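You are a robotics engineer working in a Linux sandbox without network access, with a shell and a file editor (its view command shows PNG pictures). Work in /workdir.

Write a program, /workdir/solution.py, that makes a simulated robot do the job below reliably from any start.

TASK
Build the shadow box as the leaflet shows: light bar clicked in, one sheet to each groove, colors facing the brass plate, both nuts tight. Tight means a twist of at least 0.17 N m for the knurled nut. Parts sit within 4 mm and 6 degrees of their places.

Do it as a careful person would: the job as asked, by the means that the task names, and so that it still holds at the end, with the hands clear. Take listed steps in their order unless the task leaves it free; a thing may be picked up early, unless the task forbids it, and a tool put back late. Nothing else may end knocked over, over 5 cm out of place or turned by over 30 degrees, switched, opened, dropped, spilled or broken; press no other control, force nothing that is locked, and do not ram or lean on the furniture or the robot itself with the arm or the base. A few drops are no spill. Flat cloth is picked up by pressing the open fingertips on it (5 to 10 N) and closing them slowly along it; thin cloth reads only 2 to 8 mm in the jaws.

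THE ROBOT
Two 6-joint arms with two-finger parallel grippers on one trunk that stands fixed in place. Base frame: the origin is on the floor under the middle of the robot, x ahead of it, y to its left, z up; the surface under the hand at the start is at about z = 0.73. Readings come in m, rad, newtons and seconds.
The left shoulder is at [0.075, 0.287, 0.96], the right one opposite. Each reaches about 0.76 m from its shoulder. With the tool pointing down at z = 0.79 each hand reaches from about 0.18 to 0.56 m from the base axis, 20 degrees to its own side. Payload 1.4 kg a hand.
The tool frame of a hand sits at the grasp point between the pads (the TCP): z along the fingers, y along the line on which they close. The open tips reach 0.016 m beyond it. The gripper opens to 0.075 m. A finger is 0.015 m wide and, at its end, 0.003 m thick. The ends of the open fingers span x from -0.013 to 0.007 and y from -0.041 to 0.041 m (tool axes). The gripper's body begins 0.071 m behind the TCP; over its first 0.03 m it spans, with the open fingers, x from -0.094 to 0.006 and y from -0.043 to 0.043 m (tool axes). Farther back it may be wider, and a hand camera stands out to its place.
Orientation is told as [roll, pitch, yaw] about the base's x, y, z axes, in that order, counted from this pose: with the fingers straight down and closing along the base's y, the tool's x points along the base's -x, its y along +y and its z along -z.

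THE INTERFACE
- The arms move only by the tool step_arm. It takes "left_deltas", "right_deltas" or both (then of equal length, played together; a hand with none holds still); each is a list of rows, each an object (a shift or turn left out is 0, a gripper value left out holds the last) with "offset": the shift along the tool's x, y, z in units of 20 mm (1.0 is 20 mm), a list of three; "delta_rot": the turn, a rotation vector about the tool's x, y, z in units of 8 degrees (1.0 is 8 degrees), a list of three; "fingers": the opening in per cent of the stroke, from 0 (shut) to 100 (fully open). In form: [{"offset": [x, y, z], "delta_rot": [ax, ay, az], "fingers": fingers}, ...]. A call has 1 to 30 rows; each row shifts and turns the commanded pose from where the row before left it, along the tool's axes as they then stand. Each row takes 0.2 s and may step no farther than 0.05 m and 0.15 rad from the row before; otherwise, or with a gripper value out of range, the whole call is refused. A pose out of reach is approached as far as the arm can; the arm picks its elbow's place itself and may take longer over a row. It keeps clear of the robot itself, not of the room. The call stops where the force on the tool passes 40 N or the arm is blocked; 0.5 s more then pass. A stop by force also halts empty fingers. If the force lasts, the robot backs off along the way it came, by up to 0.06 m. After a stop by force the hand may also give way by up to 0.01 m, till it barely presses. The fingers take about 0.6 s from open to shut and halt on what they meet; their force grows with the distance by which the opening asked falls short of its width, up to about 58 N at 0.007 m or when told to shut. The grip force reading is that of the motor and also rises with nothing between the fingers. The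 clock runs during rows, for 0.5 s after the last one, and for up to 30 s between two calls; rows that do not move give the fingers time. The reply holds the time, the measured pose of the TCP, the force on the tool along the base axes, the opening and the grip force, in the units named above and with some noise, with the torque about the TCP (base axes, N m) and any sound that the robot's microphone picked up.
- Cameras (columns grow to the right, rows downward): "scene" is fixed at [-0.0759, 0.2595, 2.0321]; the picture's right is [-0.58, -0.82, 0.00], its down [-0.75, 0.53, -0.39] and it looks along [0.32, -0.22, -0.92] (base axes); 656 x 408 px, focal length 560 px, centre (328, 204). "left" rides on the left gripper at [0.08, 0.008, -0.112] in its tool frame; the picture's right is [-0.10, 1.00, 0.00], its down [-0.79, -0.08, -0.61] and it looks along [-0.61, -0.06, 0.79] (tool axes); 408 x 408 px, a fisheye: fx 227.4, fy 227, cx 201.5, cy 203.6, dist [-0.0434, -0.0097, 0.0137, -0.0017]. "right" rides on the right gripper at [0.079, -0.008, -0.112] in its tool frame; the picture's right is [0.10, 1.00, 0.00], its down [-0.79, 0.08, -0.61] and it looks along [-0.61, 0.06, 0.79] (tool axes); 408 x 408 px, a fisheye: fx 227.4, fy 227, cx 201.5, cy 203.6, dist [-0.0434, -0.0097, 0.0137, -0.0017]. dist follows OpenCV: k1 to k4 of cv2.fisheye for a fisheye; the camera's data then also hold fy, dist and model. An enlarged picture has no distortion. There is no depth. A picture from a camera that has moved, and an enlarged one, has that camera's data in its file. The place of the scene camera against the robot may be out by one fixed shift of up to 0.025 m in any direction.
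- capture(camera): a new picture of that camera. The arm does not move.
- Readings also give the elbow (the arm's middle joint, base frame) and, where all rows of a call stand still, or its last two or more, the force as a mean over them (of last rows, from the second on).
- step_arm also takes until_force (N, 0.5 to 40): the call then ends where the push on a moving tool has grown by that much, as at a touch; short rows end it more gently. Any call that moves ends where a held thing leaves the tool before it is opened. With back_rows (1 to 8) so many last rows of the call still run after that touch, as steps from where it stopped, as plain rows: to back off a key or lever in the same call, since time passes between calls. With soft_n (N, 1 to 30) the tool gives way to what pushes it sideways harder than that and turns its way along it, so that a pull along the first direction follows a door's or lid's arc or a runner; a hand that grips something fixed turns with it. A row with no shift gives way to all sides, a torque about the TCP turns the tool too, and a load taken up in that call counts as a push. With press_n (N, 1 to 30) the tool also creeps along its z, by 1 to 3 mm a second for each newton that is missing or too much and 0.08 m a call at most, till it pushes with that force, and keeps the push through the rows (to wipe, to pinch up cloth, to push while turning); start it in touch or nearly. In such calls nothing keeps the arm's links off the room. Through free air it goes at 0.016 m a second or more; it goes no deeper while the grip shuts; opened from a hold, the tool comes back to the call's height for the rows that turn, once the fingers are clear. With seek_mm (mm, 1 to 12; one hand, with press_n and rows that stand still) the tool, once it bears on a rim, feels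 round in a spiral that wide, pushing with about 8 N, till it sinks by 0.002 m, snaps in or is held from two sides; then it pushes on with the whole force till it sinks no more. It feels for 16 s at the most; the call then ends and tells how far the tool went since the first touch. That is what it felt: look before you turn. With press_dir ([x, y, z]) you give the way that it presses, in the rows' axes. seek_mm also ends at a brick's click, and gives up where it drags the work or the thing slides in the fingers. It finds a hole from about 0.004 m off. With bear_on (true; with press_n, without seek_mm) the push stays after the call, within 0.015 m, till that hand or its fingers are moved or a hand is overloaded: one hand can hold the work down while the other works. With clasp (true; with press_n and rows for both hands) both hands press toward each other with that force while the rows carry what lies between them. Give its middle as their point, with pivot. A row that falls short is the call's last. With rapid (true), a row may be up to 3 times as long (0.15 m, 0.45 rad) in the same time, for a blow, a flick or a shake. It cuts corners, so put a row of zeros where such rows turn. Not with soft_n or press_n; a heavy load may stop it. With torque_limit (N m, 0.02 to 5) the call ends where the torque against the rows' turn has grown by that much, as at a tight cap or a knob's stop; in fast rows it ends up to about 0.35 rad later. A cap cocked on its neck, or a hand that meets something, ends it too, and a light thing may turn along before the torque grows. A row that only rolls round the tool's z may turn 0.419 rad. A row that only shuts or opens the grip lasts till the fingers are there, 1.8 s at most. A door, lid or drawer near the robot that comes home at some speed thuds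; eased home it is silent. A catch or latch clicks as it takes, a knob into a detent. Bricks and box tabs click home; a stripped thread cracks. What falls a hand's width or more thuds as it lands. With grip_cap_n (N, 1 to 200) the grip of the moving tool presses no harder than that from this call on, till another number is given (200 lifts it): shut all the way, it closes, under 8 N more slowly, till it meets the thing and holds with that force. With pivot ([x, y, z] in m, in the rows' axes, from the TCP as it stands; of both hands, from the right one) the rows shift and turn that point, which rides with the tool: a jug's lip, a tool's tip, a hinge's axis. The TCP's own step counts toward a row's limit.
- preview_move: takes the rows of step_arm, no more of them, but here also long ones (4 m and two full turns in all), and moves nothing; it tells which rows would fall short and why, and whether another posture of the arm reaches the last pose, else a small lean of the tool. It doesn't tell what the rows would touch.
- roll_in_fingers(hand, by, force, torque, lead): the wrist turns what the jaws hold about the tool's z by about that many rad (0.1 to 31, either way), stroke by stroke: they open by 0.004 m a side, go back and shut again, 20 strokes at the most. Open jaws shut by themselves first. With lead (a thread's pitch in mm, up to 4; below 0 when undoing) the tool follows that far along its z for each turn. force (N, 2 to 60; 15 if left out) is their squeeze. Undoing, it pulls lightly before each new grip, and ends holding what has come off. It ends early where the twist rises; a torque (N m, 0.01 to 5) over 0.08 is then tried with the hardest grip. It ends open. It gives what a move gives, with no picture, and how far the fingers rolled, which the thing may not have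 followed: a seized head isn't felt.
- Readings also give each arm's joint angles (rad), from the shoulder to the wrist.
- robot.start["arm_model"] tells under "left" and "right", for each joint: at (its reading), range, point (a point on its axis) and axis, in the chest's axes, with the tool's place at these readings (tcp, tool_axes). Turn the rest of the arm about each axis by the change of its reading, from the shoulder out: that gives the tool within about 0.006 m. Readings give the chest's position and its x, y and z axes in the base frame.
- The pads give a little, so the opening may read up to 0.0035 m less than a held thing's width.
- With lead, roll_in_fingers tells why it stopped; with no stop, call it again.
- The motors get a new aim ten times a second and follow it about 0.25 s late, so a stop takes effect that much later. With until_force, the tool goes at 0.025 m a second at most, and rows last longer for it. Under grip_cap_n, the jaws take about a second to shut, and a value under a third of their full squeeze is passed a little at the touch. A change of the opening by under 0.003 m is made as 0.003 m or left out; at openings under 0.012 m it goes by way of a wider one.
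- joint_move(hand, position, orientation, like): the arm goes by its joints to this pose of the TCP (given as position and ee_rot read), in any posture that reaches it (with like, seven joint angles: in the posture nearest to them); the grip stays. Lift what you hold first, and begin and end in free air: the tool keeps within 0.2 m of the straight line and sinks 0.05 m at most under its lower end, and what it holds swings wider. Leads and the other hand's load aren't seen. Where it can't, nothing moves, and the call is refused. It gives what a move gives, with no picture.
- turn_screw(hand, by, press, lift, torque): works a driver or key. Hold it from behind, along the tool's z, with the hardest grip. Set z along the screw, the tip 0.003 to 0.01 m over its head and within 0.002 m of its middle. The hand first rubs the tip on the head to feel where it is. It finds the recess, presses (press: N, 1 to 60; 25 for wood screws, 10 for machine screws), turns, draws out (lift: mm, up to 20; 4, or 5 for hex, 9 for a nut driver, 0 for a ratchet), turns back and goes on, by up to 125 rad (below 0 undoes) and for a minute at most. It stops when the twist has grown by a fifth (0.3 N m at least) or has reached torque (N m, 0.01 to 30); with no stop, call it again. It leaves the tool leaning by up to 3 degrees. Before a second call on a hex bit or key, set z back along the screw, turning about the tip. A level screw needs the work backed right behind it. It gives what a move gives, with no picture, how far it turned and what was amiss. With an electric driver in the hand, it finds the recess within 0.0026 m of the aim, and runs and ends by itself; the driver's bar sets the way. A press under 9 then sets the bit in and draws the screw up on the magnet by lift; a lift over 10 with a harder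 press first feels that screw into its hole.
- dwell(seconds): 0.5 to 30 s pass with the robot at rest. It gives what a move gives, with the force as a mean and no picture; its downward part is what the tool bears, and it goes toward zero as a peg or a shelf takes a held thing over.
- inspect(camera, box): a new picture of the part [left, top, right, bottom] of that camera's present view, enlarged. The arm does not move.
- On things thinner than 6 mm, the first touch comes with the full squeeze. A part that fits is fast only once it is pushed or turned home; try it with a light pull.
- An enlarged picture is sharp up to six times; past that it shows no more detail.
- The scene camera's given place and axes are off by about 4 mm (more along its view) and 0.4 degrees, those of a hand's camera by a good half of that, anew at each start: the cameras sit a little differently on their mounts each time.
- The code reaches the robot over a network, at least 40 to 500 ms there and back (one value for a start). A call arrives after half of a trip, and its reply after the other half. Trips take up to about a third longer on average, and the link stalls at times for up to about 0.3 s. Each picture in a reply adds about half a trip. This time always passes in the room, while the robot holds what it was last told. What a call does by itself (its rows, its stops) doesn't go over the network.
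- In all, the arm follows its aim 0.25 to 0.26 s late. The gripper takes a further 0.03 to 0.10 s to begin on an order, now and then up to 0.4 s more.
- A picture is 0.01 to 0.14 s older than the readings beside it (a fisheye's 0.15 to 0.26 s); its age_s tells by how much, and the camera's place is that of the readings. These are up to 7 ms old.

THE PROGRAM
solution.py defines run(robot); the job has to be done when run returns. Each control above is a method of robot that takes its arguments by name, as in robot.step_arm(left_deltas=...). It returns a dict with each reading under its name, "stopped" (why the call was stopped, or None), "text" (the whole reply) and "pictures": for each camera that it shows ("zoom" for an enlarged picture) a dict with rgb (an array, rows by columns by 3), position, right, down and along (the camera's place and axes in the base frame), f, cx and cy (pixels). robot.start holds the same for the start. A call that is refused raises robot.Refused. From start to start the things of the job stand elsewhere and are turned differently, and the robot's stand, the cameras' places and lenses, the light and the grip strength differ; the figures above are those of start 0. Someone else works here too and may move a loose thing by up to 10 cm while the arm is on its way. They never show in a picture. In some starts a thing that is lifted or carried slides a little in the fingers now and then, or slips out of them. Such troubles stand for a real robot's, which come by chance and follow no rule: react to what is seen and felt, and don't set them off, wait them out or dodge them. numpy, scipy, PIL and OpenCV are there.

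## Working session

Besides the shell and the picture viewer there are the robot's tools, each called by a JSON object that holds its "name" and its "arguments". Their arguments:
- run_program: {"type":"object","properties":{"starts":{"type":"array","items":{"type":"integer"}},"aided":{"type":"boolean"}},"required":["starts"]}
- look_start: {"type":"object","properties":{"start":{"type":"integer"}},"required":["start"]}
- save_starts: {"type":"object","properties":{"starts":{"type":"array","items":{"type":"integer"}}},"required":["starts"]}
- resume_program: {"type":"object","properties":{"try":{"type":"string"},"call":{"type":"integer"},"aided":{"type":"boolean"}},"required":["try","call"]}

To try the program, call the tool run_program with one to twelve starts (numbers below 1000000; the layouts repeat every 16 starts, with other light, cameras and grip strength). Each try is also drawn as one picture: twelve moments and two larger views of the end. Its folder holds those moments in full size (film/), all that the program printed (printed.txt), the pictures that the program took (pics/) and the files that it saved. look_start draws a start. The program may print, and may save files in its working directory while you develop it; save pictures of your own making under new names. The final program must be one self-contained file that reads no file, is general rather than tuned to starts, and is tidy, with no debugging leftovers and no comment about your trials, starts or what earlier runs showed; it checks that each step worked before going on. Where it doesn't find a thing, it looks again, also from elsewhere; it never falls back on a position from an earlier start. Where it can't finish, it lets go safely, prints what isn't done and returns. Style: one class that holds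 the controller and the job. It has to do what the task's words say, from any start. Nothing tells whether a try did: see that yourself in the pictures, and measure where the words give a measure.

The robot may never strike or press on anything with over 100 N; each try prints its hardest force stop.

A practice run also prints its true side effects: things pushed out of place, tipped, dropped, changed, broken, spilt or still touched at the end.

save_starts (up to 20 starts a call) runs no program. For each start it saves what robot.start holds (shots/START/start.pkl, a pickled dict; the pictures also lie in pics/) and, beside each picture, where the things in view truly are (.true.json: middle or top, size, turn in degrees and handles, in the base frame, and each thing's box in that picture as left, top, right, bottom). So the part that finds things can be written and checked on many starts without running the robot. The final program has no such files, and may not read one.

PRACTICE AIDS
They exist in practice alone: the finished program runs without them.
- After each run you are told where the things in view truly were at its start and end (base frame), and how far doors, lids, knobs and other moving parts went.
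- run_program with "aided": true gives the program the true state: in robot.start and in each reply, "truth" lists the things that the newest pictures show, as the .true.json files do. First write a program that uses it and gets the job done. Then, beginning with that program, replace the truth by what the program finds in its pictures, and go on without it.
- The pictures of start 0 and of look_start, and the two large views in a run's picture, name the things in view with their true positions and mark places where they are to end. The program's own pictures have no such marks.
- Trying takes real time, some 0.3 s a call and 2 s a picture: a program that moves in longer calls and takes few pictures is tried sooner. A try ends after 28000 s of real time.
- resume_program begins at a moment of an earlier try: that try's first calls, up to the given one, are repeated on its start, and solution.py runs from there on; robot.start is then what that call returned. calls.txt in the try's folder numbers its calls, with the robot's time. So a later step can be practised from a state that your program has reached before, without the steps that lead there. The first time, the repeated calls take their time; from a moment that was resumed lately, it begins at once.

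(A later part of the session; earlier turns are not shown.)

```bash
cd /workdir && cat tmp/dry.py && cat dev/build.sh && cat src/j_steps.py
```

```text
import sys;sys.path.insert(0,'tmp')
from feas import *
import traceback
class Dry(ShadowBoxJob):
    target='moon'
    def play(self,hand,path,free=True,**k):
        a=self.arms[hand];room=min(map(joint_room,path[1:] or path)) if isinstance(path,list) else min(map(joint_room,path))
        if room<.02: self.out.append('!room %s %s %.0f j%d'%(self.stage,hand,room/DEG,1+np.argmin(np.min([np.minimum(q-JOINT_LOW,JOINT_HIGH-q) for q in path],0))))
        if self.stage in('plinth','sheets apart','trays back','light bar') and not k.get('x'):
            w=min(np.min([outside(carry(inverse(self.where(n)),arm_points(hand,q)[0]),f.boxes[:,0],f.boxes[:,1]).min() for n,f in self.things().items() if n not in HANDS]) for q in (path[-1],path[len(path)//2]))
            if w<.045:self.out.append('!motor %s %.0f'%(self.stage,w/MM))
        self.rows+=len(path);self.calls+=1
        a.joints=a.wish=np.clip(path[-1],JOINT_LOW,JOINT_HIGH);self.reply=dict(text='heard: snap')
    def grip(self,hand,gap,**k):
        self.calls+=1
        self.arms[hand].gap=gap if gap else self.parts[self.target].form.width-.001
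        return self.arms[hand].gap
    def press(self,hand,name,*a): super().press(hand,name,*a);return .006*('nut' in name)
    def either_way(self,*a): pass
    def adopt(self,*a): pass
    def sight_nut(self,*a): pass
    def holds(self,*a): return True
    def take_hold(self,hand,name,grasp,gap,*a,**k):
        self.target=name;super().take_hold(hand,name,grasp,gap,*a,**k)
        c=self.gauge(hand,gap,ignore=[name])(self.arms[hand].joints)
        if c<.001 and name!='left nut':self.out.append('!tight %s %.1f'%(name,c/MM))
        if V and 'tray' in name: self.out.append('%s at %s'%(name,np.round(grasp[:2,3]/MM)))
    def let_go(self,hand,name,place,gap,*a):
        c=self.gauge(hand,gap,laden=False)(self.arms[hand].joints)
        if c<.000 and name!='left nut':self.out.append('!tight release %s %.1f'%(name,c/MM))
        super().let_go(hand,name,place,gap,*a)
    def stroke(self,hand,name,yaws,*a):
        self.target=name;super().stroke(hand,name,yaws,*a);self.parts[name].pose=lifted(self.parts[name].pose,-.005)
        if (yaws[0]-yaws[-1])/DEG<130:self.out.append('sweep %.0f'%((yaws[0]-yaws[-1])/DEG))
        return 0,a[0]
    def look(self,*a,**k): self.pics+=1;return True
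    def survey(self): [self.hover(h,self.where('plinth')[:3,3]) for h in HANDS];self.park_both();self.find_front(self.nearer_hand('plinth'),'plinth')
    def sort_sheets(self,hand): self.watch(hand, np.vstack([carry(self.where(name), SHEET_BORDER) for name in RACKED[hand]]), fan(0,45))
    def watch(self,hand,points,yaw):
        t=time.time();r=super().watch(hand,points,yaw);p=self.where(hand);e=self.camera(hand)[0][:3,3]
        d=points.mean(0)-e
        if V or not r:self.out.append('%s'%self.stage[:4]+(' %.0f/%.0f/%.0f/%.1f'%(np.arctan2(d[1],d[0])/DEG,np.arcsin(-unit(d)[2])/DEG,100*np.linalg.norm(d),self.in_sight(points,e,hand).mean()) if r else ' none'))
        return r
V='-v' in sys.argv
def make(s):
    j=world(s%16);j.__class__=Dry;j.out=[];j.rows=j.calls=j.pics=0;j.stage=''
    j.toppled={n for n in j.parts if j.where(n)[2,2]<.9}
    if s>=16:
        r=np.random.default_rng(s)
        for a in j.arms.values():a.errors[:18]=r.normal(size=18)*ARM_SPREAD[:18]*.8
    return j
if __name__=='__main__':
  for s in [int(a) for a in sys.argv[1:] if a[0]!='-']:
    j=make(s);t=time.time()
    for title,f in j.steps():
        j.stage=title.split(' the ')[-1]
        try:f()
        except Setback as e:
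            j.out.append('FAIL %s: %s @%s'%(j.stage,e,[l.name for l in traceback.extract_tb(e.__traceback__)][1:-1]));break
    print('%d: rows %d %.0fs'%(s,j.rows,time.time()-t),*dict.fromkeys(j.out),sep=' | ',flush=True)
#!/bin/bash
# usage: dev/build.sh 'python line or file' [run_startN call] -> solution.py
cd /workdir; cat src/[a-y]_*.py dev/dbg.py dev/devjob.py > solution.py
if [ -f "$1" ]; then cat "$1" >> solution.py; else echo "$1" >> solution.py; fi
if [ -n "$2" ]; then python3 -c "
import base64,zlib,glob
f=glob.glob('runs/$2/ck_$3.pkl')[0]
print('CK=%r'%base64.b64encode(zlib.compress(open(f,'rb').read())).decode())" >> solution.py; fi
python3 -m py_compile solution.py && echo built

    # ------------------------------------------------------------ the leaflet's steps

    def fit_bar(self):
        def plans(_):
            return [(tilt / 50 + abs(x) / 500, pinch((x, 0, 9), yaw, tilt * DEG),
                     spot(0, 35 * MM, 22 * MM, way)) for x, yaw, tilt, way
                    in product((-20, 0, 20), (0, np.pi), (0, 10, 20), (0, np.pi))]

        name = "light bar"
        self.begin(name)
        if self.parts[name].parent == "wood tray":
            self.fetch_tray("right", 0)
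        lying = [spin(-X * np.pi / 2) @ pinch((x, -9, -2.8), yaw, tilt * DEG)
                 for tilt in (0, 10) for x in both(35) for yaw in (0, np.pi)]
        hand, place = self.take(name, "right", plans, 22 * MM, 0.04, lying)
        self.bring(hand, name, place, 4.5 * MM, fan(45, 30) * HANDS[hand])
        self.enter(hand, name, place, 4.5 * MM)
        for force in (8, 14, 20, 26, 32):
            self.press(hand, name, place, force)
            if "heard: snap" in self.reply["text"]:
                self.let_go(hand, name, place, 14 * MM, spread(0.3, 0.3, 1))
                return self.stand_back(OTHER[hand])
        self.let_go(hand, name, lifted(place, 2 * MM), 14 * MM, spread(0.5, 0.5, 1))
        raise Setback("the light bar has not clicked")

    def take_to(self, hand, name, plans, gap, height, makeshift):
        """Gets a part into one given hand; the other may have to stand it on the box first."""
        first, place = self.take(name, hand, plans, gap, height, makeshift)
        if first == hand:
            return place
        self.set_down(first, name, place, gap)
        return self.take(name, hand, plans, gap, height)[1]

    def fit_side(self, hand):
        def plans(taker):
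            slot = spot(-78.25 * MM * side, 0, 8 * MM, np.pi / 2 * (1 - side))
            halts = [spot(x * MM * side, y * MM, 26 * MM, side * np.pi / 2)
                     for x, y in ((0, 0), (0, -30), (15, -40))]
            return [(abs(tilt) / 40 + k / 10,
                     pinch((0, 21 * HANDS[taker], 110), 90 * DEG * HANDS[taker], tilt * DEG), place)
                    for tilt in (-10, 0, 10, 20, 30)
                    for k, place in enumerate([slot] if taker == hand else halts)]

        name, side = hand + " side", HANDS[hand]
        place = self.take_to(hand, name, plans, 26 * MM, 0.05, edge_pinches(50, 132, np.pi / 2))
        self.bring(hand, name, place, 18 * MM, fan(60, 60) * side)
        self.enter(hand, name, place, 18 * MM, -50 * MM * side * Y, [4])
        for force in (4, 10, 20):
            if self.press(hand, name, place, force) < 1.5 * MM:
                break
        self.sight_load(name)
        self.confirm(name, place, 10 * MM, 8 * MM)
        self.leave(hand, name, place, 21 * MM, spread(0.3, 0.3, 0.3, 0.1, 0.12, 0.2))

    def sort_trays(self):
        for hand, nearest in (("left", 0.345), ("right", 0)):
            self.begin(TRAYS[hand], hand)
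            self.fetch_tray(hand, nearest)
            self.sort_sheets(hand)

    def fit_sheet(self, name):
        def plans(taker):
            yaw = np.pi / 2 * (1 - HANDS[taker])
            return [(abs(x) / 500 + tilt / 200, pinch((x, 0, 100), yaw, tilt * DEG), place)
                    for x in (-30, -15, 0, 15, 30) for tilt in range(0, 41, 5)]

        place = spot(0, (3 - list(SHEETS).index(name)) * 14 * MM, 26 * MM)
        hand, _ = self.take(name, "left", plans, 20 * MM, 0.122, edge_pinches(76.4, 112))
        self.bring(hand, name, place, 114 * MM, np.r_[fan(35, 30), fan(130, 15)] * HANDS[hand])
        self.enter(hand, name, place, 114 * MM, stages=[98, 75, 1])
        self.sight_load(name)
        self.confirm(name, place, 10 * MM, 8 * MM)
        self.leave(hand, name, place, 7 * MM, spread(2, 0.5, 0.5, 0.3, 0.3, 0.3))

    def fit_lid(self):
        """A lid that is on the rods already is not lifted again, as it would jam on them."""
        def plans(_):
            ways = [np.pi * round(heading(self.parts[name].pose) / np.pi)] if threaded else (0, np.pi)
            return [(abs(yaw % 180 - 90) / -300 + tilt / 30, pinch((0, 0, 21), yaw * DEG, tilt * DEG),
                     spot(z=140 * MM, yaw=way))
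                    for yaw in range(0, 360, 15) for tilt in (0, 10) for way in ways]

        name, threaded = "lid", self.parts["lid"].parent == "plinth"
        hand, place = self.take(name, "right", plans, 36 * MM, 0 if threaded else 0.05)
        if threaded:
            self.post_cameras(hand, name, place, fan(60, 60) * HANDS[hand])
        else:
            self.bring(hand, name, place, 27 * MM, fan(60, 60) * HANDS[hand])
            self.enter(hand, name, place, 27 * MM, stages=[12])
        self.stir(hand, name, place)
        self.leave(hand, name, place, 34 * MM, spread(0.5, 0.5, 0.3, 0.2, 0.2, 0.3))

    def start_nut(self, hand):
        """Slips a nut over a rod, down to where the thread begins."""
        def plans(taker):
            here, plinth = heading(self.where(name)), heading(self.where("plinth"))
            targets = [(-99, 0)] if taker == hand else [(-35, -35), (0, -42)]
            lasts = (-45, -30, -60) if taker == hand else (60, 45, 75, 90)
            return [(0.1 * k + tilt / 20, pinch((0, 0, 3 + tilt / 10), first * DEG - here, tilt * DEG),
                     spot(x * MM * side, y * MM, LID_TOP, (last * side - first) * DEG + here - plinth))
                    for first in range(-90, 91, 15) for tilt in (0, 25)
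                    for k, last in enumerate(lasts) for x, y in targets]

        name, side = NUTS[hand], HANDS[hand]
        rolled = [spot(z=7.5 * MM, yaw=a * DEG) @ spin(X * np.pi / 2) @ pinch(0 * Z, yaw * DEG)
                  for a in range(0, 360, 15) for yaw in range(0, 360, 90)]
        place = self.take_to(hand, name, plans, 35 * MM, 0.04, rolled)
        self.bring(hand, name, place, 15 * MM)
        self.enter(hand, name, place, 15 * MM)
        if self.press(hand, name, place, 0) < 2.5 * MM:
            self.parts[name].pose = self.parts[name].pose @ spot(z=14 * MM) @ spin(X * np.pi)
            self.toppled.add(name)
            raise Setback(f"the {name} passes the thread, so it is upside down")
        self.relax(hand)
        self.put(name, lifted(place, 6 * MM), spread(0.3, 0.3, 0.6), "plinth")
        self.grip(hand, 38 * MM)

    def round_nut(self, name, yaw):
        return frame(self.where(name)[:3, 3]) @ pinch((0, 0, 4), yaw)

    def facing(self, hand):
        """The hand's turn about the upright, counted so that it does not jump within its range."""
        middle = -HANDS[hand] * 45 * DEG
        return middle + wrap(heading(self.where(hand) @ frame(rotation=DOWN)) - middle)

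    def sweep(self, hand, name):
        """The hand's turns, clockwise, for the longest stroke that it can make on a nut."""
        yaws = np.arange(105, -106, -7.5) * DEG - HANDS[hand] * 45 * DEG
        fine = [self.reaches(hand, self.round_nut(name, yaw), 0.06) for yaw in yaws]
        return max(np.split(yaws, np.flatnonzero(np.diff(fine)) + 1)[not fine[0]::2], key=len)

    def wind_back(self, hand, name, yaw):
        """Turns the open hand round a nut for a new stroke; returns the nut's height over the lid."""
        now = self.facing(hand)
        turns = np.linspace(now, yaw, int(abs(yaw - now) / 0.135) + 2)[1:]
        self.glide(hand, *[self.round_nut(name, a) for a in turns], pace=0.05)
        self.sight_nut(hand, name)
        self.glide(hand, self.round_nut(name, yaw))
        return self.parts[name].pose[2, 3] - LID_TOP

    def sight_nut(self, hand, name):
        """Measures a nut on its rod, if it can be against the box."""
        self.loosen("plinth", spread(1.5, 1.5, yaw=1))
        self.loosen(name, spread(z=0.25))
        picture = self.photo(hand, carry(self.where(name), 5 * NUT.corners))
        if not any(self.see(picture, name, *others, strays=[("plinth", spread(6, 6, yaw=3))])
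                   for others in (self.woodwork("plinth"), [])):
            raise Setback(f"the {name} is not seen on its rod", "plinth")

    def twist(self, hand, name):
        """Turns a nut on in small steps, and tells if it takes the twist that is asked for."""
        proofs = 0
        for yaw in self.facing(hand) - np.arange(1, 26) * 3 * DEG:
            pose = self.round_nut(name, yaw)
            if proofs == 3 or not self.reaches(hand, pose, 0.02):
                break
            self.glide(hand, pose, pace=0.05, free=False, push=-BEARING * Z)
            proofs += self.reply[hand + "_torque"][2] > TIGHT + WRIST_FRICTION
        return proofs >= 2

    def stroke(self, hand, name, yaws, seating):
        """Turns a nut on, near its seat bearing down to keep the box still; returns angle and tightness."""
        self.grip(hand, 0)
        start, tight = self.facing(hand), False
        if self.holds(hand, name):
            try:
                self.play(hand, [self.arms[hand].wish] * 3, free=False, push=-BEARING * Z * seating)
                self.glide(hand, *[self.round_nut(name, yaw) for yaw in yaws], pace=0.05,
                           free=False, push=self.arms[hand].push, torque_limit=1.5 * TIGHT)
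            except Setback:
                tight = seating and self.holds(hand, name) and self.twist(hand, name)
        angle = start - self.facing(hand)
        self.relax(hand)
        self.grip(hand, 38 * MM)
        self.parts[name].pose = lifted(self.parts[name].pose, -angle / (2 * np.pi) * PITCH)
        return angle, tight

    def screw(self, hand, slack=-np.inf):
        """Turns a nut till it is tight or stands a given slack over the lid; returns the angle."""
        name, total = NUTS[hand], 0
        self.begin(name, hand)
        yaws = self.sweep(hand, name)
        if np.linalg.norm((self.where(hand) - self.round_nut(name, 0))[:3, 3]) > 8 * MM:
            self.grip(hand, 38 * MM)
            self.travel(hand, lifted(self.round_nut(name, yaws[0]), 0.025))
            self.sight_nut(hand, name)
        for _ in range(int(70 / (yaws[0] - yaws[-1]))):
            height = self.wind_back(hand, name, yaws[0])
            angle, done = (0, True) if height < slack else self.stroke(hand, name, yaws, height < 3 * MM)
            total += angle
            if done:
                self.rise(hand, 0.03)
                return total
        raise Setback(f"the {name} does not come tight")

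    def tighten_nuts(self):
        """Goes from nut to nut, as one may ease the other, till one is found tight as it stands."""
        for count, hand in enumerate([*HANDS] * 4):
            if self.screw(hand) < 65 * DEG and count >= 2:
                return
        raise Setback("the nuts do not stay tight")
```

```bash
cd /workdir && cat src/a_math.py src/b_shapes.py
```

```text
"""Builds the shadow box with two arms and their hand cameras.

The arms' readings are several degrees off, so the program keeps a model of the scene: the
shape of every part, where it stands and how each arm errs. A Kalman filter fits that model
to the edges in each picture, and every move is aimed through it.
"""
from contextlib import suppress
from functools import lru_cache, partial
from itertools import chain as linked, islice, product, repeat
from types import SimpleNamespace

import cv2
import numpy as np
from scipy.optimize import linear_sum_assignment
from scipy.sparse.csgraph import dijkstra
from scipy.spatial import ConvexHull
from scipy.spatial.distance import cdist
from scipy.spatial.transform import Rotation

MM = 0.001
DEG = np.pi / 180
X, Y, Z = np.eye(3)
COMPASS = np.array([X, Y, -X, -Y])


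# ---------------------------------------------------------------- rigid motions

def turn(vector):
    return cv2.Rodrigues(np.asarray(vector, float))[0]


def frame(position=(0, 0, 0), rotation=None):
    pose = np.eye(4)
    pose[:3, 3] = position
    if rotation is not None:
        pose[:3, :3] = rotation
    return pose


def spot(x=0.0, y=0.0, z=0.0, yaw=0.0):
    return frame((x, y, z), turn(Z * yaw))


def spin(vector):
    return frame(rotation=turn(vector))


def inverse(pose):
    return frame(-pose[:3, :3].T @ pose[:3, 3], pose[:3, :3].T)


def carry(pose, points):
    return np.asarray(points) @ pose[:3, :3].T + pose[:3, 3]


def nudge(twist):
    return frame(twist[:3], turn(twist[3:]))


def twist_of(pose):
    return np.r_[pose[:3, 3], Rotation.from_matrix(pose[:3, :3]).as_rotvec()]


def adjoint(pose):
    """Maps a small motion in a frame's own axes to the same motion about the base origin."""
    rotation, matrix = pose[:3, :3], np.zeros((6, 6))
    matrix[:3, :3] = matrix[3:, 3:] = rotation
    matrix[:3, 3:] = np.cross(pose[:3, 3], rotation.T).T
    return matrix


def between(first, second, share):
    step = twist_of(inverse(first) @ second)
    return first @ nudge(step * share)


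def lifted(pose, height):
    return spot(z=height) @ pose


def heading(pose):
    return np.arctan2(pose[1, 0], pose[0, 0])


def wrap(angle):
    return (angle + np.pi) % (2 * np.pi) - np.pi


def fan(yaw, width):
    """Directions about a given one (all in degrees), the nearest first."""
    return yaw + np.array(sorted(range(-width, width + 1, 15), key=abs))


def unit(vectors):
    return vectors / (np.linalg.norm(vectors, axis=-1, keepdims=True) + 1e-12)


def outside(points, low, high):
    """Distance from a box, below zero within it."""
    gaps = np.maximum(low - points, points - high)
    return np.sqrt((gaps.clip(0) ** 2).sum(-1)) + gaps.max(-1).clip(None, 0)


# ---------------------------------------------------------------- the arms

HANDS = {"left": 1, "right": -1}
OTHER = {"left": "right", "right": "left"}
TIP = np.array([0.0, 0.0, 0.016])
DOWN = np.diag([-1.0, 1.0, -1.0])
SHOULDER = np.array([0.06, 0.3, 0.96])
SHOULDER_OUT, UPPER_ARM, WRIST = 0.02, 0.264, 0.074
FOREARM, ELBOW_BEND = np.hypot(0.245, 0.06), np.arctan2(0.06, 0.245)
TCP_FROM_WRIST = np.array([0.044, 0.0, 0.1663])
JOINT_LOW = np.array([-2.583, -1.536, ELBOW_BEND + 0.15, -1.536, 0.035, -2.059])
JOINT_HIGH = np.array([3.019, 2.059, 3.054, 1.536, 3.107, 2.059])
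LINK_MASS = np.array([1.2, 1.0, 0.4, 0.4, 0.7])
STIFFNESS = np.array([80, 80, 80, 10, 10, 10])
FRICTION = np.array([0.004, 0.0005, 0.002, 0.0065, 0.007, 0.006])
FRICTION_PER_TORQUE = np.array([0, 0.0017, 0.0017, 0, 0, 0])


def pointing(yaw=0.0, tilt=0.0, lean=0.0):
    """Tool axes: fingers down, tilted away from the camera's side, leant, then turned."""
    return turn(Z * yaw) @ turn(X * lean) @ turn(-Y * tilt) @ DOWN


def pinch(point, *angles):
    """The tool's pose with its fingertips at a point (millimetres)."""
    return frame(np.array(point) * MM, pointing(*angles)) @ frame(-TIP)


def about_tips(vector):
    return frame(TIP) @ spin(vector) @ frame(-TIP)


def shoulder(hand):
    return SHOULDER * [1, HANDS[hand], 1]


def chain(hand, joints):
    """A point on each joint's axis, the axes, and the tool's pose."""
    side = HANDS[hand]
    base = turn(-Z * side * joints[0])
    out, across = base[:, 0], base[:, 1]
    fore = joints[1] + joints[2] - ELBOW_BEND
    wrist = base @ turn(Y * (joints[1:4].sum() - np.pi))
    tool = wrist @ turn(X * side * (joints[4] - np.pi / 2)) @ turn(Z * side * joints[5]) @ DOWN
    links = [shoulder(hand), SHOULDER_OUT * out,
             UPPER_ARM * (np.sin(joints[1]) * out + np.cos(joints[1]) * Z),
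             FOREARM * (np.sin(fore) * out + np.cos(fore) * Z), -WRIST * wrist[:, 2], np.zeros(3)]
    points = np.cumsum(links, axis=0)
    axes = np.array([-side * Z, across, across, across, side * wrist[:, 0], -side * tool[:, 2]])
    return points, axes, frame(points[5] + tool @ TCP_FROM_WRIST, tool)


def solve(hand, pose):
    """Joint angles for a tool pose; past full stretch the elbow's angle tells by how much."""
    side = HANDS[hand]
    centre = carry(pose, -TCP_FROM_WRIST) - shoulder(hand)
    azimuth = np.arctan2(centre[1], centre[0])
    m = turn(-Z * azimuth) @ pose[:3, :3] @ DOWN
    pitch, swing = np.arctan2(m[0, 2], m[2, 2]), -np.arcsin(np.clip(m[1, 2], -1, 1))
    out = np.hypot(centre[0], centre[1]) - SHOULDER_OUT + WRIST * np.sin(pitch)
    up = centre[2] + WRIST * np.cos(pitch)
    cosine = (out ** 2 + up ** 2 - UPPER_ARM ** 2 - FOREARM ** 2) / (2 * UPPER_ARM * FOREARM)
    elbow = np.arccos(max(cosine, -1)) if cosine <= 1 else 1 - cosine
    lift = np.arctan2(out, up) - np.arctan2(FOREARM * np.sin(elbow),
                                            UPPER_ARM + FOREARM * np.cos(elbow))
    elbow += ELBOW_BEND
    return np.array([-side * azimuth, lift, elbow, pitch + np.pi - lift - elbow,
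                     side * swing + np.pi / 2, side * np.arctan2(m[1, 0], m[1, 1])])


def arm_points(hand, joints):
    """Points in the motor that stands out ahead of the wrist, and along the links to the wrist."""
    points, axes, _ = chain(hand, joints)
    motor = 0.1 * points[3] + 0.9 * points[4] + 0.06 * HANDS[hand] * axes[4]
    return np.vstack([motor, *np.linspace(points[1:4], points[2:5], 6)[1:]])


def joint_room(joints):
    """Angle left to the nearest joint limit; below zero the posture is out of reach."""
    room = np.minimum(joints - JOINT_LOW, JOINT_HIGH - joints)
    room[2] /= 2
    return room.min()


def strain(postures):
    """What it costs to take these postures: about one at a joint's limit, soon less within it."""
    return np.exp(-min(map(joint_room, postures)) / (4 * DEG))


def gravity_torques(points, axes, tool):
    centres = np.array([(points[1] + points[2]) / 2, (points[2] + points[3]) / 2, points[4],
                        points[4], carry(tool, [-0.04, 0, -0.1])])
    masses = 9.8 * LINK_MASS * (np.arange(1, 6) >= np.arange(6)[:, None])
    moments = masses @ centres - masses.sum(1)[:, None] * points
    return axes[:, 1] * moments[:, 0] - axes[:, 0] * moments[:, 1]


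def screws(hand, joints):
    """How each joint shifts and turns the tool."""
    points, axes, tool = chain(hand, joints)
    return np.c_[np.cross(axes, tool[:3, 3] - points), axes].T


def lag_terms(hand, joints, way, anchor):
    """How far joints lag their aim: by friction, the aim's offset, own weight and the load."""
    points, axes, tool = chain(hand, joints)
    torques, motions = gravity_torques(points, axes, tool), screws(hand, joints)
    friction = np.diag(way * (FRICTION + FRICTION_PER_TORQUE * abs(torques)))
    offset = np.linalg.solve(motions.T @ motions + 1e-4 * np.eye(6), motions.T)
    return np.c_[friction, offset @ adjoint(frame(anchor - tool[:3, 3])),
                 np.diag(torques / STIFFNESS)[:, 1:3], motions[2] / STIFFNESS]



# ---------------------------------------------------------------- shapes (millimetres)

def solid(points, tone=0, edges=True):
    """A convex piece. Its tone tells if its outline is darker (-1) than what lies behind."""
    hull = ConvexHull(np.array(points, float) * MM, qhull_options="Qt")
    piece = SimpleNamespace(hulls=[hull], edges=[])
    for face, other in enumerate(hull.neighbors if edges else []):
        for k in np.flatnonzero(other > face):
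            first, second = hull.equations[face, :3], hull.equations[other[k], :3]
            if first @ second < 0.9999:
                ends = hull.points[np.delete(hull.simplices[face], k)]
                piece.edges.append([*ends.ravel(), *first, *second, first @ second > 0.85, tone])
    return piece


def block(xs, ys, zs, **kind):
    return solid(list(product(xs, ys, zs)), **kind)


def ring(x, y, z, radius, count=24):
    angles = np.arange(count) * 2 * np.pi / count
    return [(x + radius * np.cos(a), y + radius * np.sin(a), z) for a in angles]


def rod(x, y, radius, low, high, count=24, **kind):
    return solid(ring(x, y, low, radius, count) + ring(x, y, high, radius, count), **kind)


def lines(points, normal, closed=True):
    """Edges that lie in a face: the rim of a slot, the border of a print."""
    points = np.array(points, float) * MM
    pairs = list(zip(points, np.roll(points, -1, axis=0)))[:None if closed else -1]
    return SimpleNamespace(hulls=[], edges=[[*a, *b, *normal, *normal, False, 0] for a, b in pairs])


def rectangle(xs, ys, z):
    return lines([(xs[0], ys[0], z), (xs[1], ys[0], z), (xs[1], ys[1], z), (xs[0], ys[1], z)], Z)


def skin(hulls, spacing=9 * MM):
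    """Points spread over the faces of convex pieces."""
    points = []
    for a, b, c in np.vstack([hull.points[hull.simplices] for hull in hulls]):
        count = int(1.5 * np.linalg.norm([b - a, c - b, a - c], axis=1).max() / spacing) + 1
        i, j = np.triu_indices(count + 1)
        points.append(a + np.outer(j, b - a) / count + np.outer(i, c - b) / count)
    points = np.vstack(points)
    spaced = points[np.unique(np.round(points / spacing), axis=0, return_index=True)[1]]
    return np.vstack([spaced] + [hull.points[hull.vertices] for hull in hulls])


def shape(*pieces, width=0, colour=None, fallen=()):
    """Edges to be seen, planes that hide, boxes to keep clear of, and the ways it may rest."""
    hulls = [hull for piece in pieces for hull in piece.hulls]
    corners = np.vstack([hull.points[hull.vertices] for hull in hulls])
    along = Y if np.ptp(corners[:, 1]) > np.ptp(corners[:, 0]) + MM else X
    rests = [spin(along * angle * DEG) for angle in (0, *fallen)]
    rests = [frame(-carry(rest, corners.mean(0)) * (1, 1, 0) * (k > 0)
                   - Z * carry(rest, corners)[:, 2].min()) @ rest for k, rest in enumerate(rests)]
    return SimpleNamespace(edges=np.array([e for piece in pieces for e in piece.edges], float),
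                           planes=[np.unique(hull.equations.round(7), axis=0) for hull in hulls],
                           boxes=np.array([(hull.min_bound, hull.max_bound) for hull in hulls]),
                           corners=corners, skin=skin(hulls), along=along, rests=rests,
                           width=width * MM, colour=colour)


def both(size):
    return -size, size


def plinth_shape():
    pieces = [block(both(112), both(62), (0, 26), tone=-1), rectangle(both(60.4), (30.45, 39.55), 26),
              lines([(x, -62.6, z) for x, z in ((-35, 6), (35, 6), (35, 20), (-35, 20))], -Y)]
    for s in both(1):
        pieces += [rectangle((s * 71, s * 85.5), both(50.25), 26), 
                   solid([p for z, r in ((25, 3), (164.5, 3), (167, 1.5)) for p in ring(s * 99, 0, z, r, 16)])]
    return shape(*pieces, width=22.5, colour=WALNUT)


def side_shape():
    body = block(both(7), both(50), (0, 132), tone=-1)
    body.edges = [e for e in body.edges if min(e[0], e[3]) < 0 or min(e[2], e[5]) < MM]
    teeth, grooves = [(7, -50, 132)], []
    for y in np.arange(-3, 4) * 14:
        teeth += [(7, y - 3.8, 132), (-1, y - 3.8, 132), (-1, y + 3.8, 132), (7, y + 3.8, 132)]
        wall = [(3.8, 132), (1.75, 123), (1.75, 17)]
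        grooves.append(lines([(7, y - w, z) for w, z in wall] + [(7, y + w, z) for w, z in wall[::-1]],
                             X, closed=False))
    return shape(body, *grooves, lines(teeth + [(7, 50, 132)], Z, closed=False), width=14,
                 colour=WALNUT, fallen=both(30) + both(90))


def bar_shape():
    places = (np.arange(8) - 3.5) * 14.3
    lamps = [rectangle((x - 2.63, x + 2.63), both(2.63), 18.2) for x in places]
    return shape(block(both(60), both(4.3), (0, 18)), *lamps, width=8.6, colour=WHITE, fallen=[90])


def lid_shape():
    holes = [lines(ring(x, 0, 12, 3.5, 12), Z) for x in both(99)]
    return shape(block(both(112), both(62), (0, 12), tone=-1), rod(0, 0, 11, 24, 36, edges=False),
                 *holes, width=22, colour=WALNUT)


def nut_shape():
    return shape(rod(0, 0, 11.2, 4, 14), rod(0, 0, 6.5, 0, 5, 12), lines(ring(0, 0, 14, 3.3, 12), Z),
                 width=22.4, colour=BRASS, fallen=[90])


def tray_shape(sheet_racks, side_racks=()):
    pieces = []
    for s in both(1):
        for inset in (0, 3.8):
            pieces += [lines([(s * (130 - inset), y, 12) for y in both(152)], Z, closed=False),
                       lines([(x, s * (160 - inset), 12) for x in both(122)], Z, closed=False)]
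        pieces += [block((s * 130, s * 126), both(160), (0, 12), edges=False),
                   block(both(130), (s * 160, s * 156), (0, 12), edges=False)]
        pieces += [block((x - 55, x + 55), (y + s * 1.8, y + s * 8.2), (5, 24)) for x, y in sheet_racks]
        pieces += [block((x + s * 8, x + s * 14.3), (y - 35, y + 35), (5, 21)) for x, y in side_racks]
    return shape(block(both(126), both(156), (0, 5), edges=False), *pieces, width=3.8)


@lru_cache(maxsize=None)
def hand_shape(gap):
    """Fingers, rails, motor and camera in the tool frame, for an opening in millimetres."""
    pieces = [block((-95, 8), both(44), (-95, -62), edges=False),
              rod(-44, 0, 30, -200, -93, 8, edges=False),
              block((-14, 72), both(13), (-127, -116), edges=False)]
    sections = [(16, -4.5, 3), (-10, -30, 8), (-32, -52, 19), (-53, -97, 31), (-68, -97, 31)]
    for s, pair in product(both(1), zip(sections, sections[1:])):
        pieces.append(solid([(x, s * (gap / 2 + y), z) for z, back, thick in pair
                             for x in (back, 7) for y in (0, thick)], edges=False))
    for s, ends in product(both(1), FINGER_OUTLINE):
        pieces.append(lines([(x, s * (gap / 2 + y), z) for x, y, z in ends], X, closed=False))
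    form = shape(*pieces, block((72, 104), both(20), (-137, -105), edges=False))
    form.planes.pop()
    return form


def edge_pinches(half, height, yaw=0):
    """Grasps of a plate by its faces, along its foot and its upright edges."""
    spots = [(s * (half - 12), z, 90 * s) for s in both(1) for z in np.linspace(15, height - 25, 4)]
    spots += [(x, 12, 180) for x in np.linspace(20 - half, half - 20, 3)]
    return [spot(yaw=yaw) @ spot(x * MM, 0, z * MM) @ spin(Y * (angle + skew) * DEG) @ pinch(0 * Z, way)
            for x, z, angle in spots for skew in (-50, -25, 0, 25, 50) for way in (0, np.pi)]


def room_between(first, second, pose):
    """The least gap between two shapes, the second at a pose in the frame of the first."""
    return min((carry(motion, form.skin) @ planes[:, :3].T + planes[:, 3]).max(1).min()
               for form, other, motion in ((second, first, pose), (first, second, inverse(pose)))
               for planes in other.planes)


FINGER_OUTLINE = [((7, 1, 15.1), (7, 2.6, 15.1)), ((7, 3.35, 12), (7, 6, -3)),
                  ((-4.1, 0, 16), (-19.9, 0, -3))]
WALNUT, BRASS, WHITE = (108, 79, 65), (220, 190, 80), (300, 295, 270)
PAPER_RACKS = [(-38, y) for y in (-124, -62, 0, 62, 124)]
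SIDE_RACKS = [(95, -75), (95, 75)]
WOOD_RACKS = [(0, 78), (0, 128)]
PLINTH, SIDE, BAR, LID, NUT = plinth_shape(), side_shape(), bar_shape(), lid_shape(), nut_shape()
SHEET = shape(block(both(76.4), both(1.2), (0, 112)), width=2.4)
SHEET_BORDER = MM * np.array([(x, -1.2, z) for x in range(-70, 71, 10) for z in range(67, 108, 10)
                              if abs(x) == 70 or z == 107])
# The sheets with their colours, in the order of their grooves from the back.
SHEETS = {"back board": (190, 160, 55), "moon": (105, 135, 165), "fir": (75, 118, 85),
          "squirrel": (115, 60, 55), "cat": (172, 105, 60), "rabbit": (45, 45, 45),
          "front pane": (200, 195, 185)}
TRAYS = {"left": "paper tray", "right": "wood tray"}
RACKED = {"left": list(SHEETS)[1:-1], "right": ["back board", "front pane"]}
NUTS = {"left": "left nut", "right": "right nut"}
BASES = ["paper tray", "wood tray", "plinth"]
LOOSE = {"lid": LID, "light bar": BAR, "right nut": NUT, "left nut": NUT}
PAPER_TRAY, WOOD_TRAY = tray_shape(PAPER_RACKS, SIDE_RACKS), tray_shape(WOOD_RACKS)
TABLE, TRAY_FLOOR, LID_TOP, SHELF_FRONT = 0.73, 5 * MM, 152 * MM, 0.16
# The shelf that the arms stand on, and their shoulders.
TRUNK = shape(block((-300, SHELF_FRONT / MM), both(440), (790, 875)),
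              *[rod(60, y, 55, 875, 1000, 8) for y in both(300)])
```

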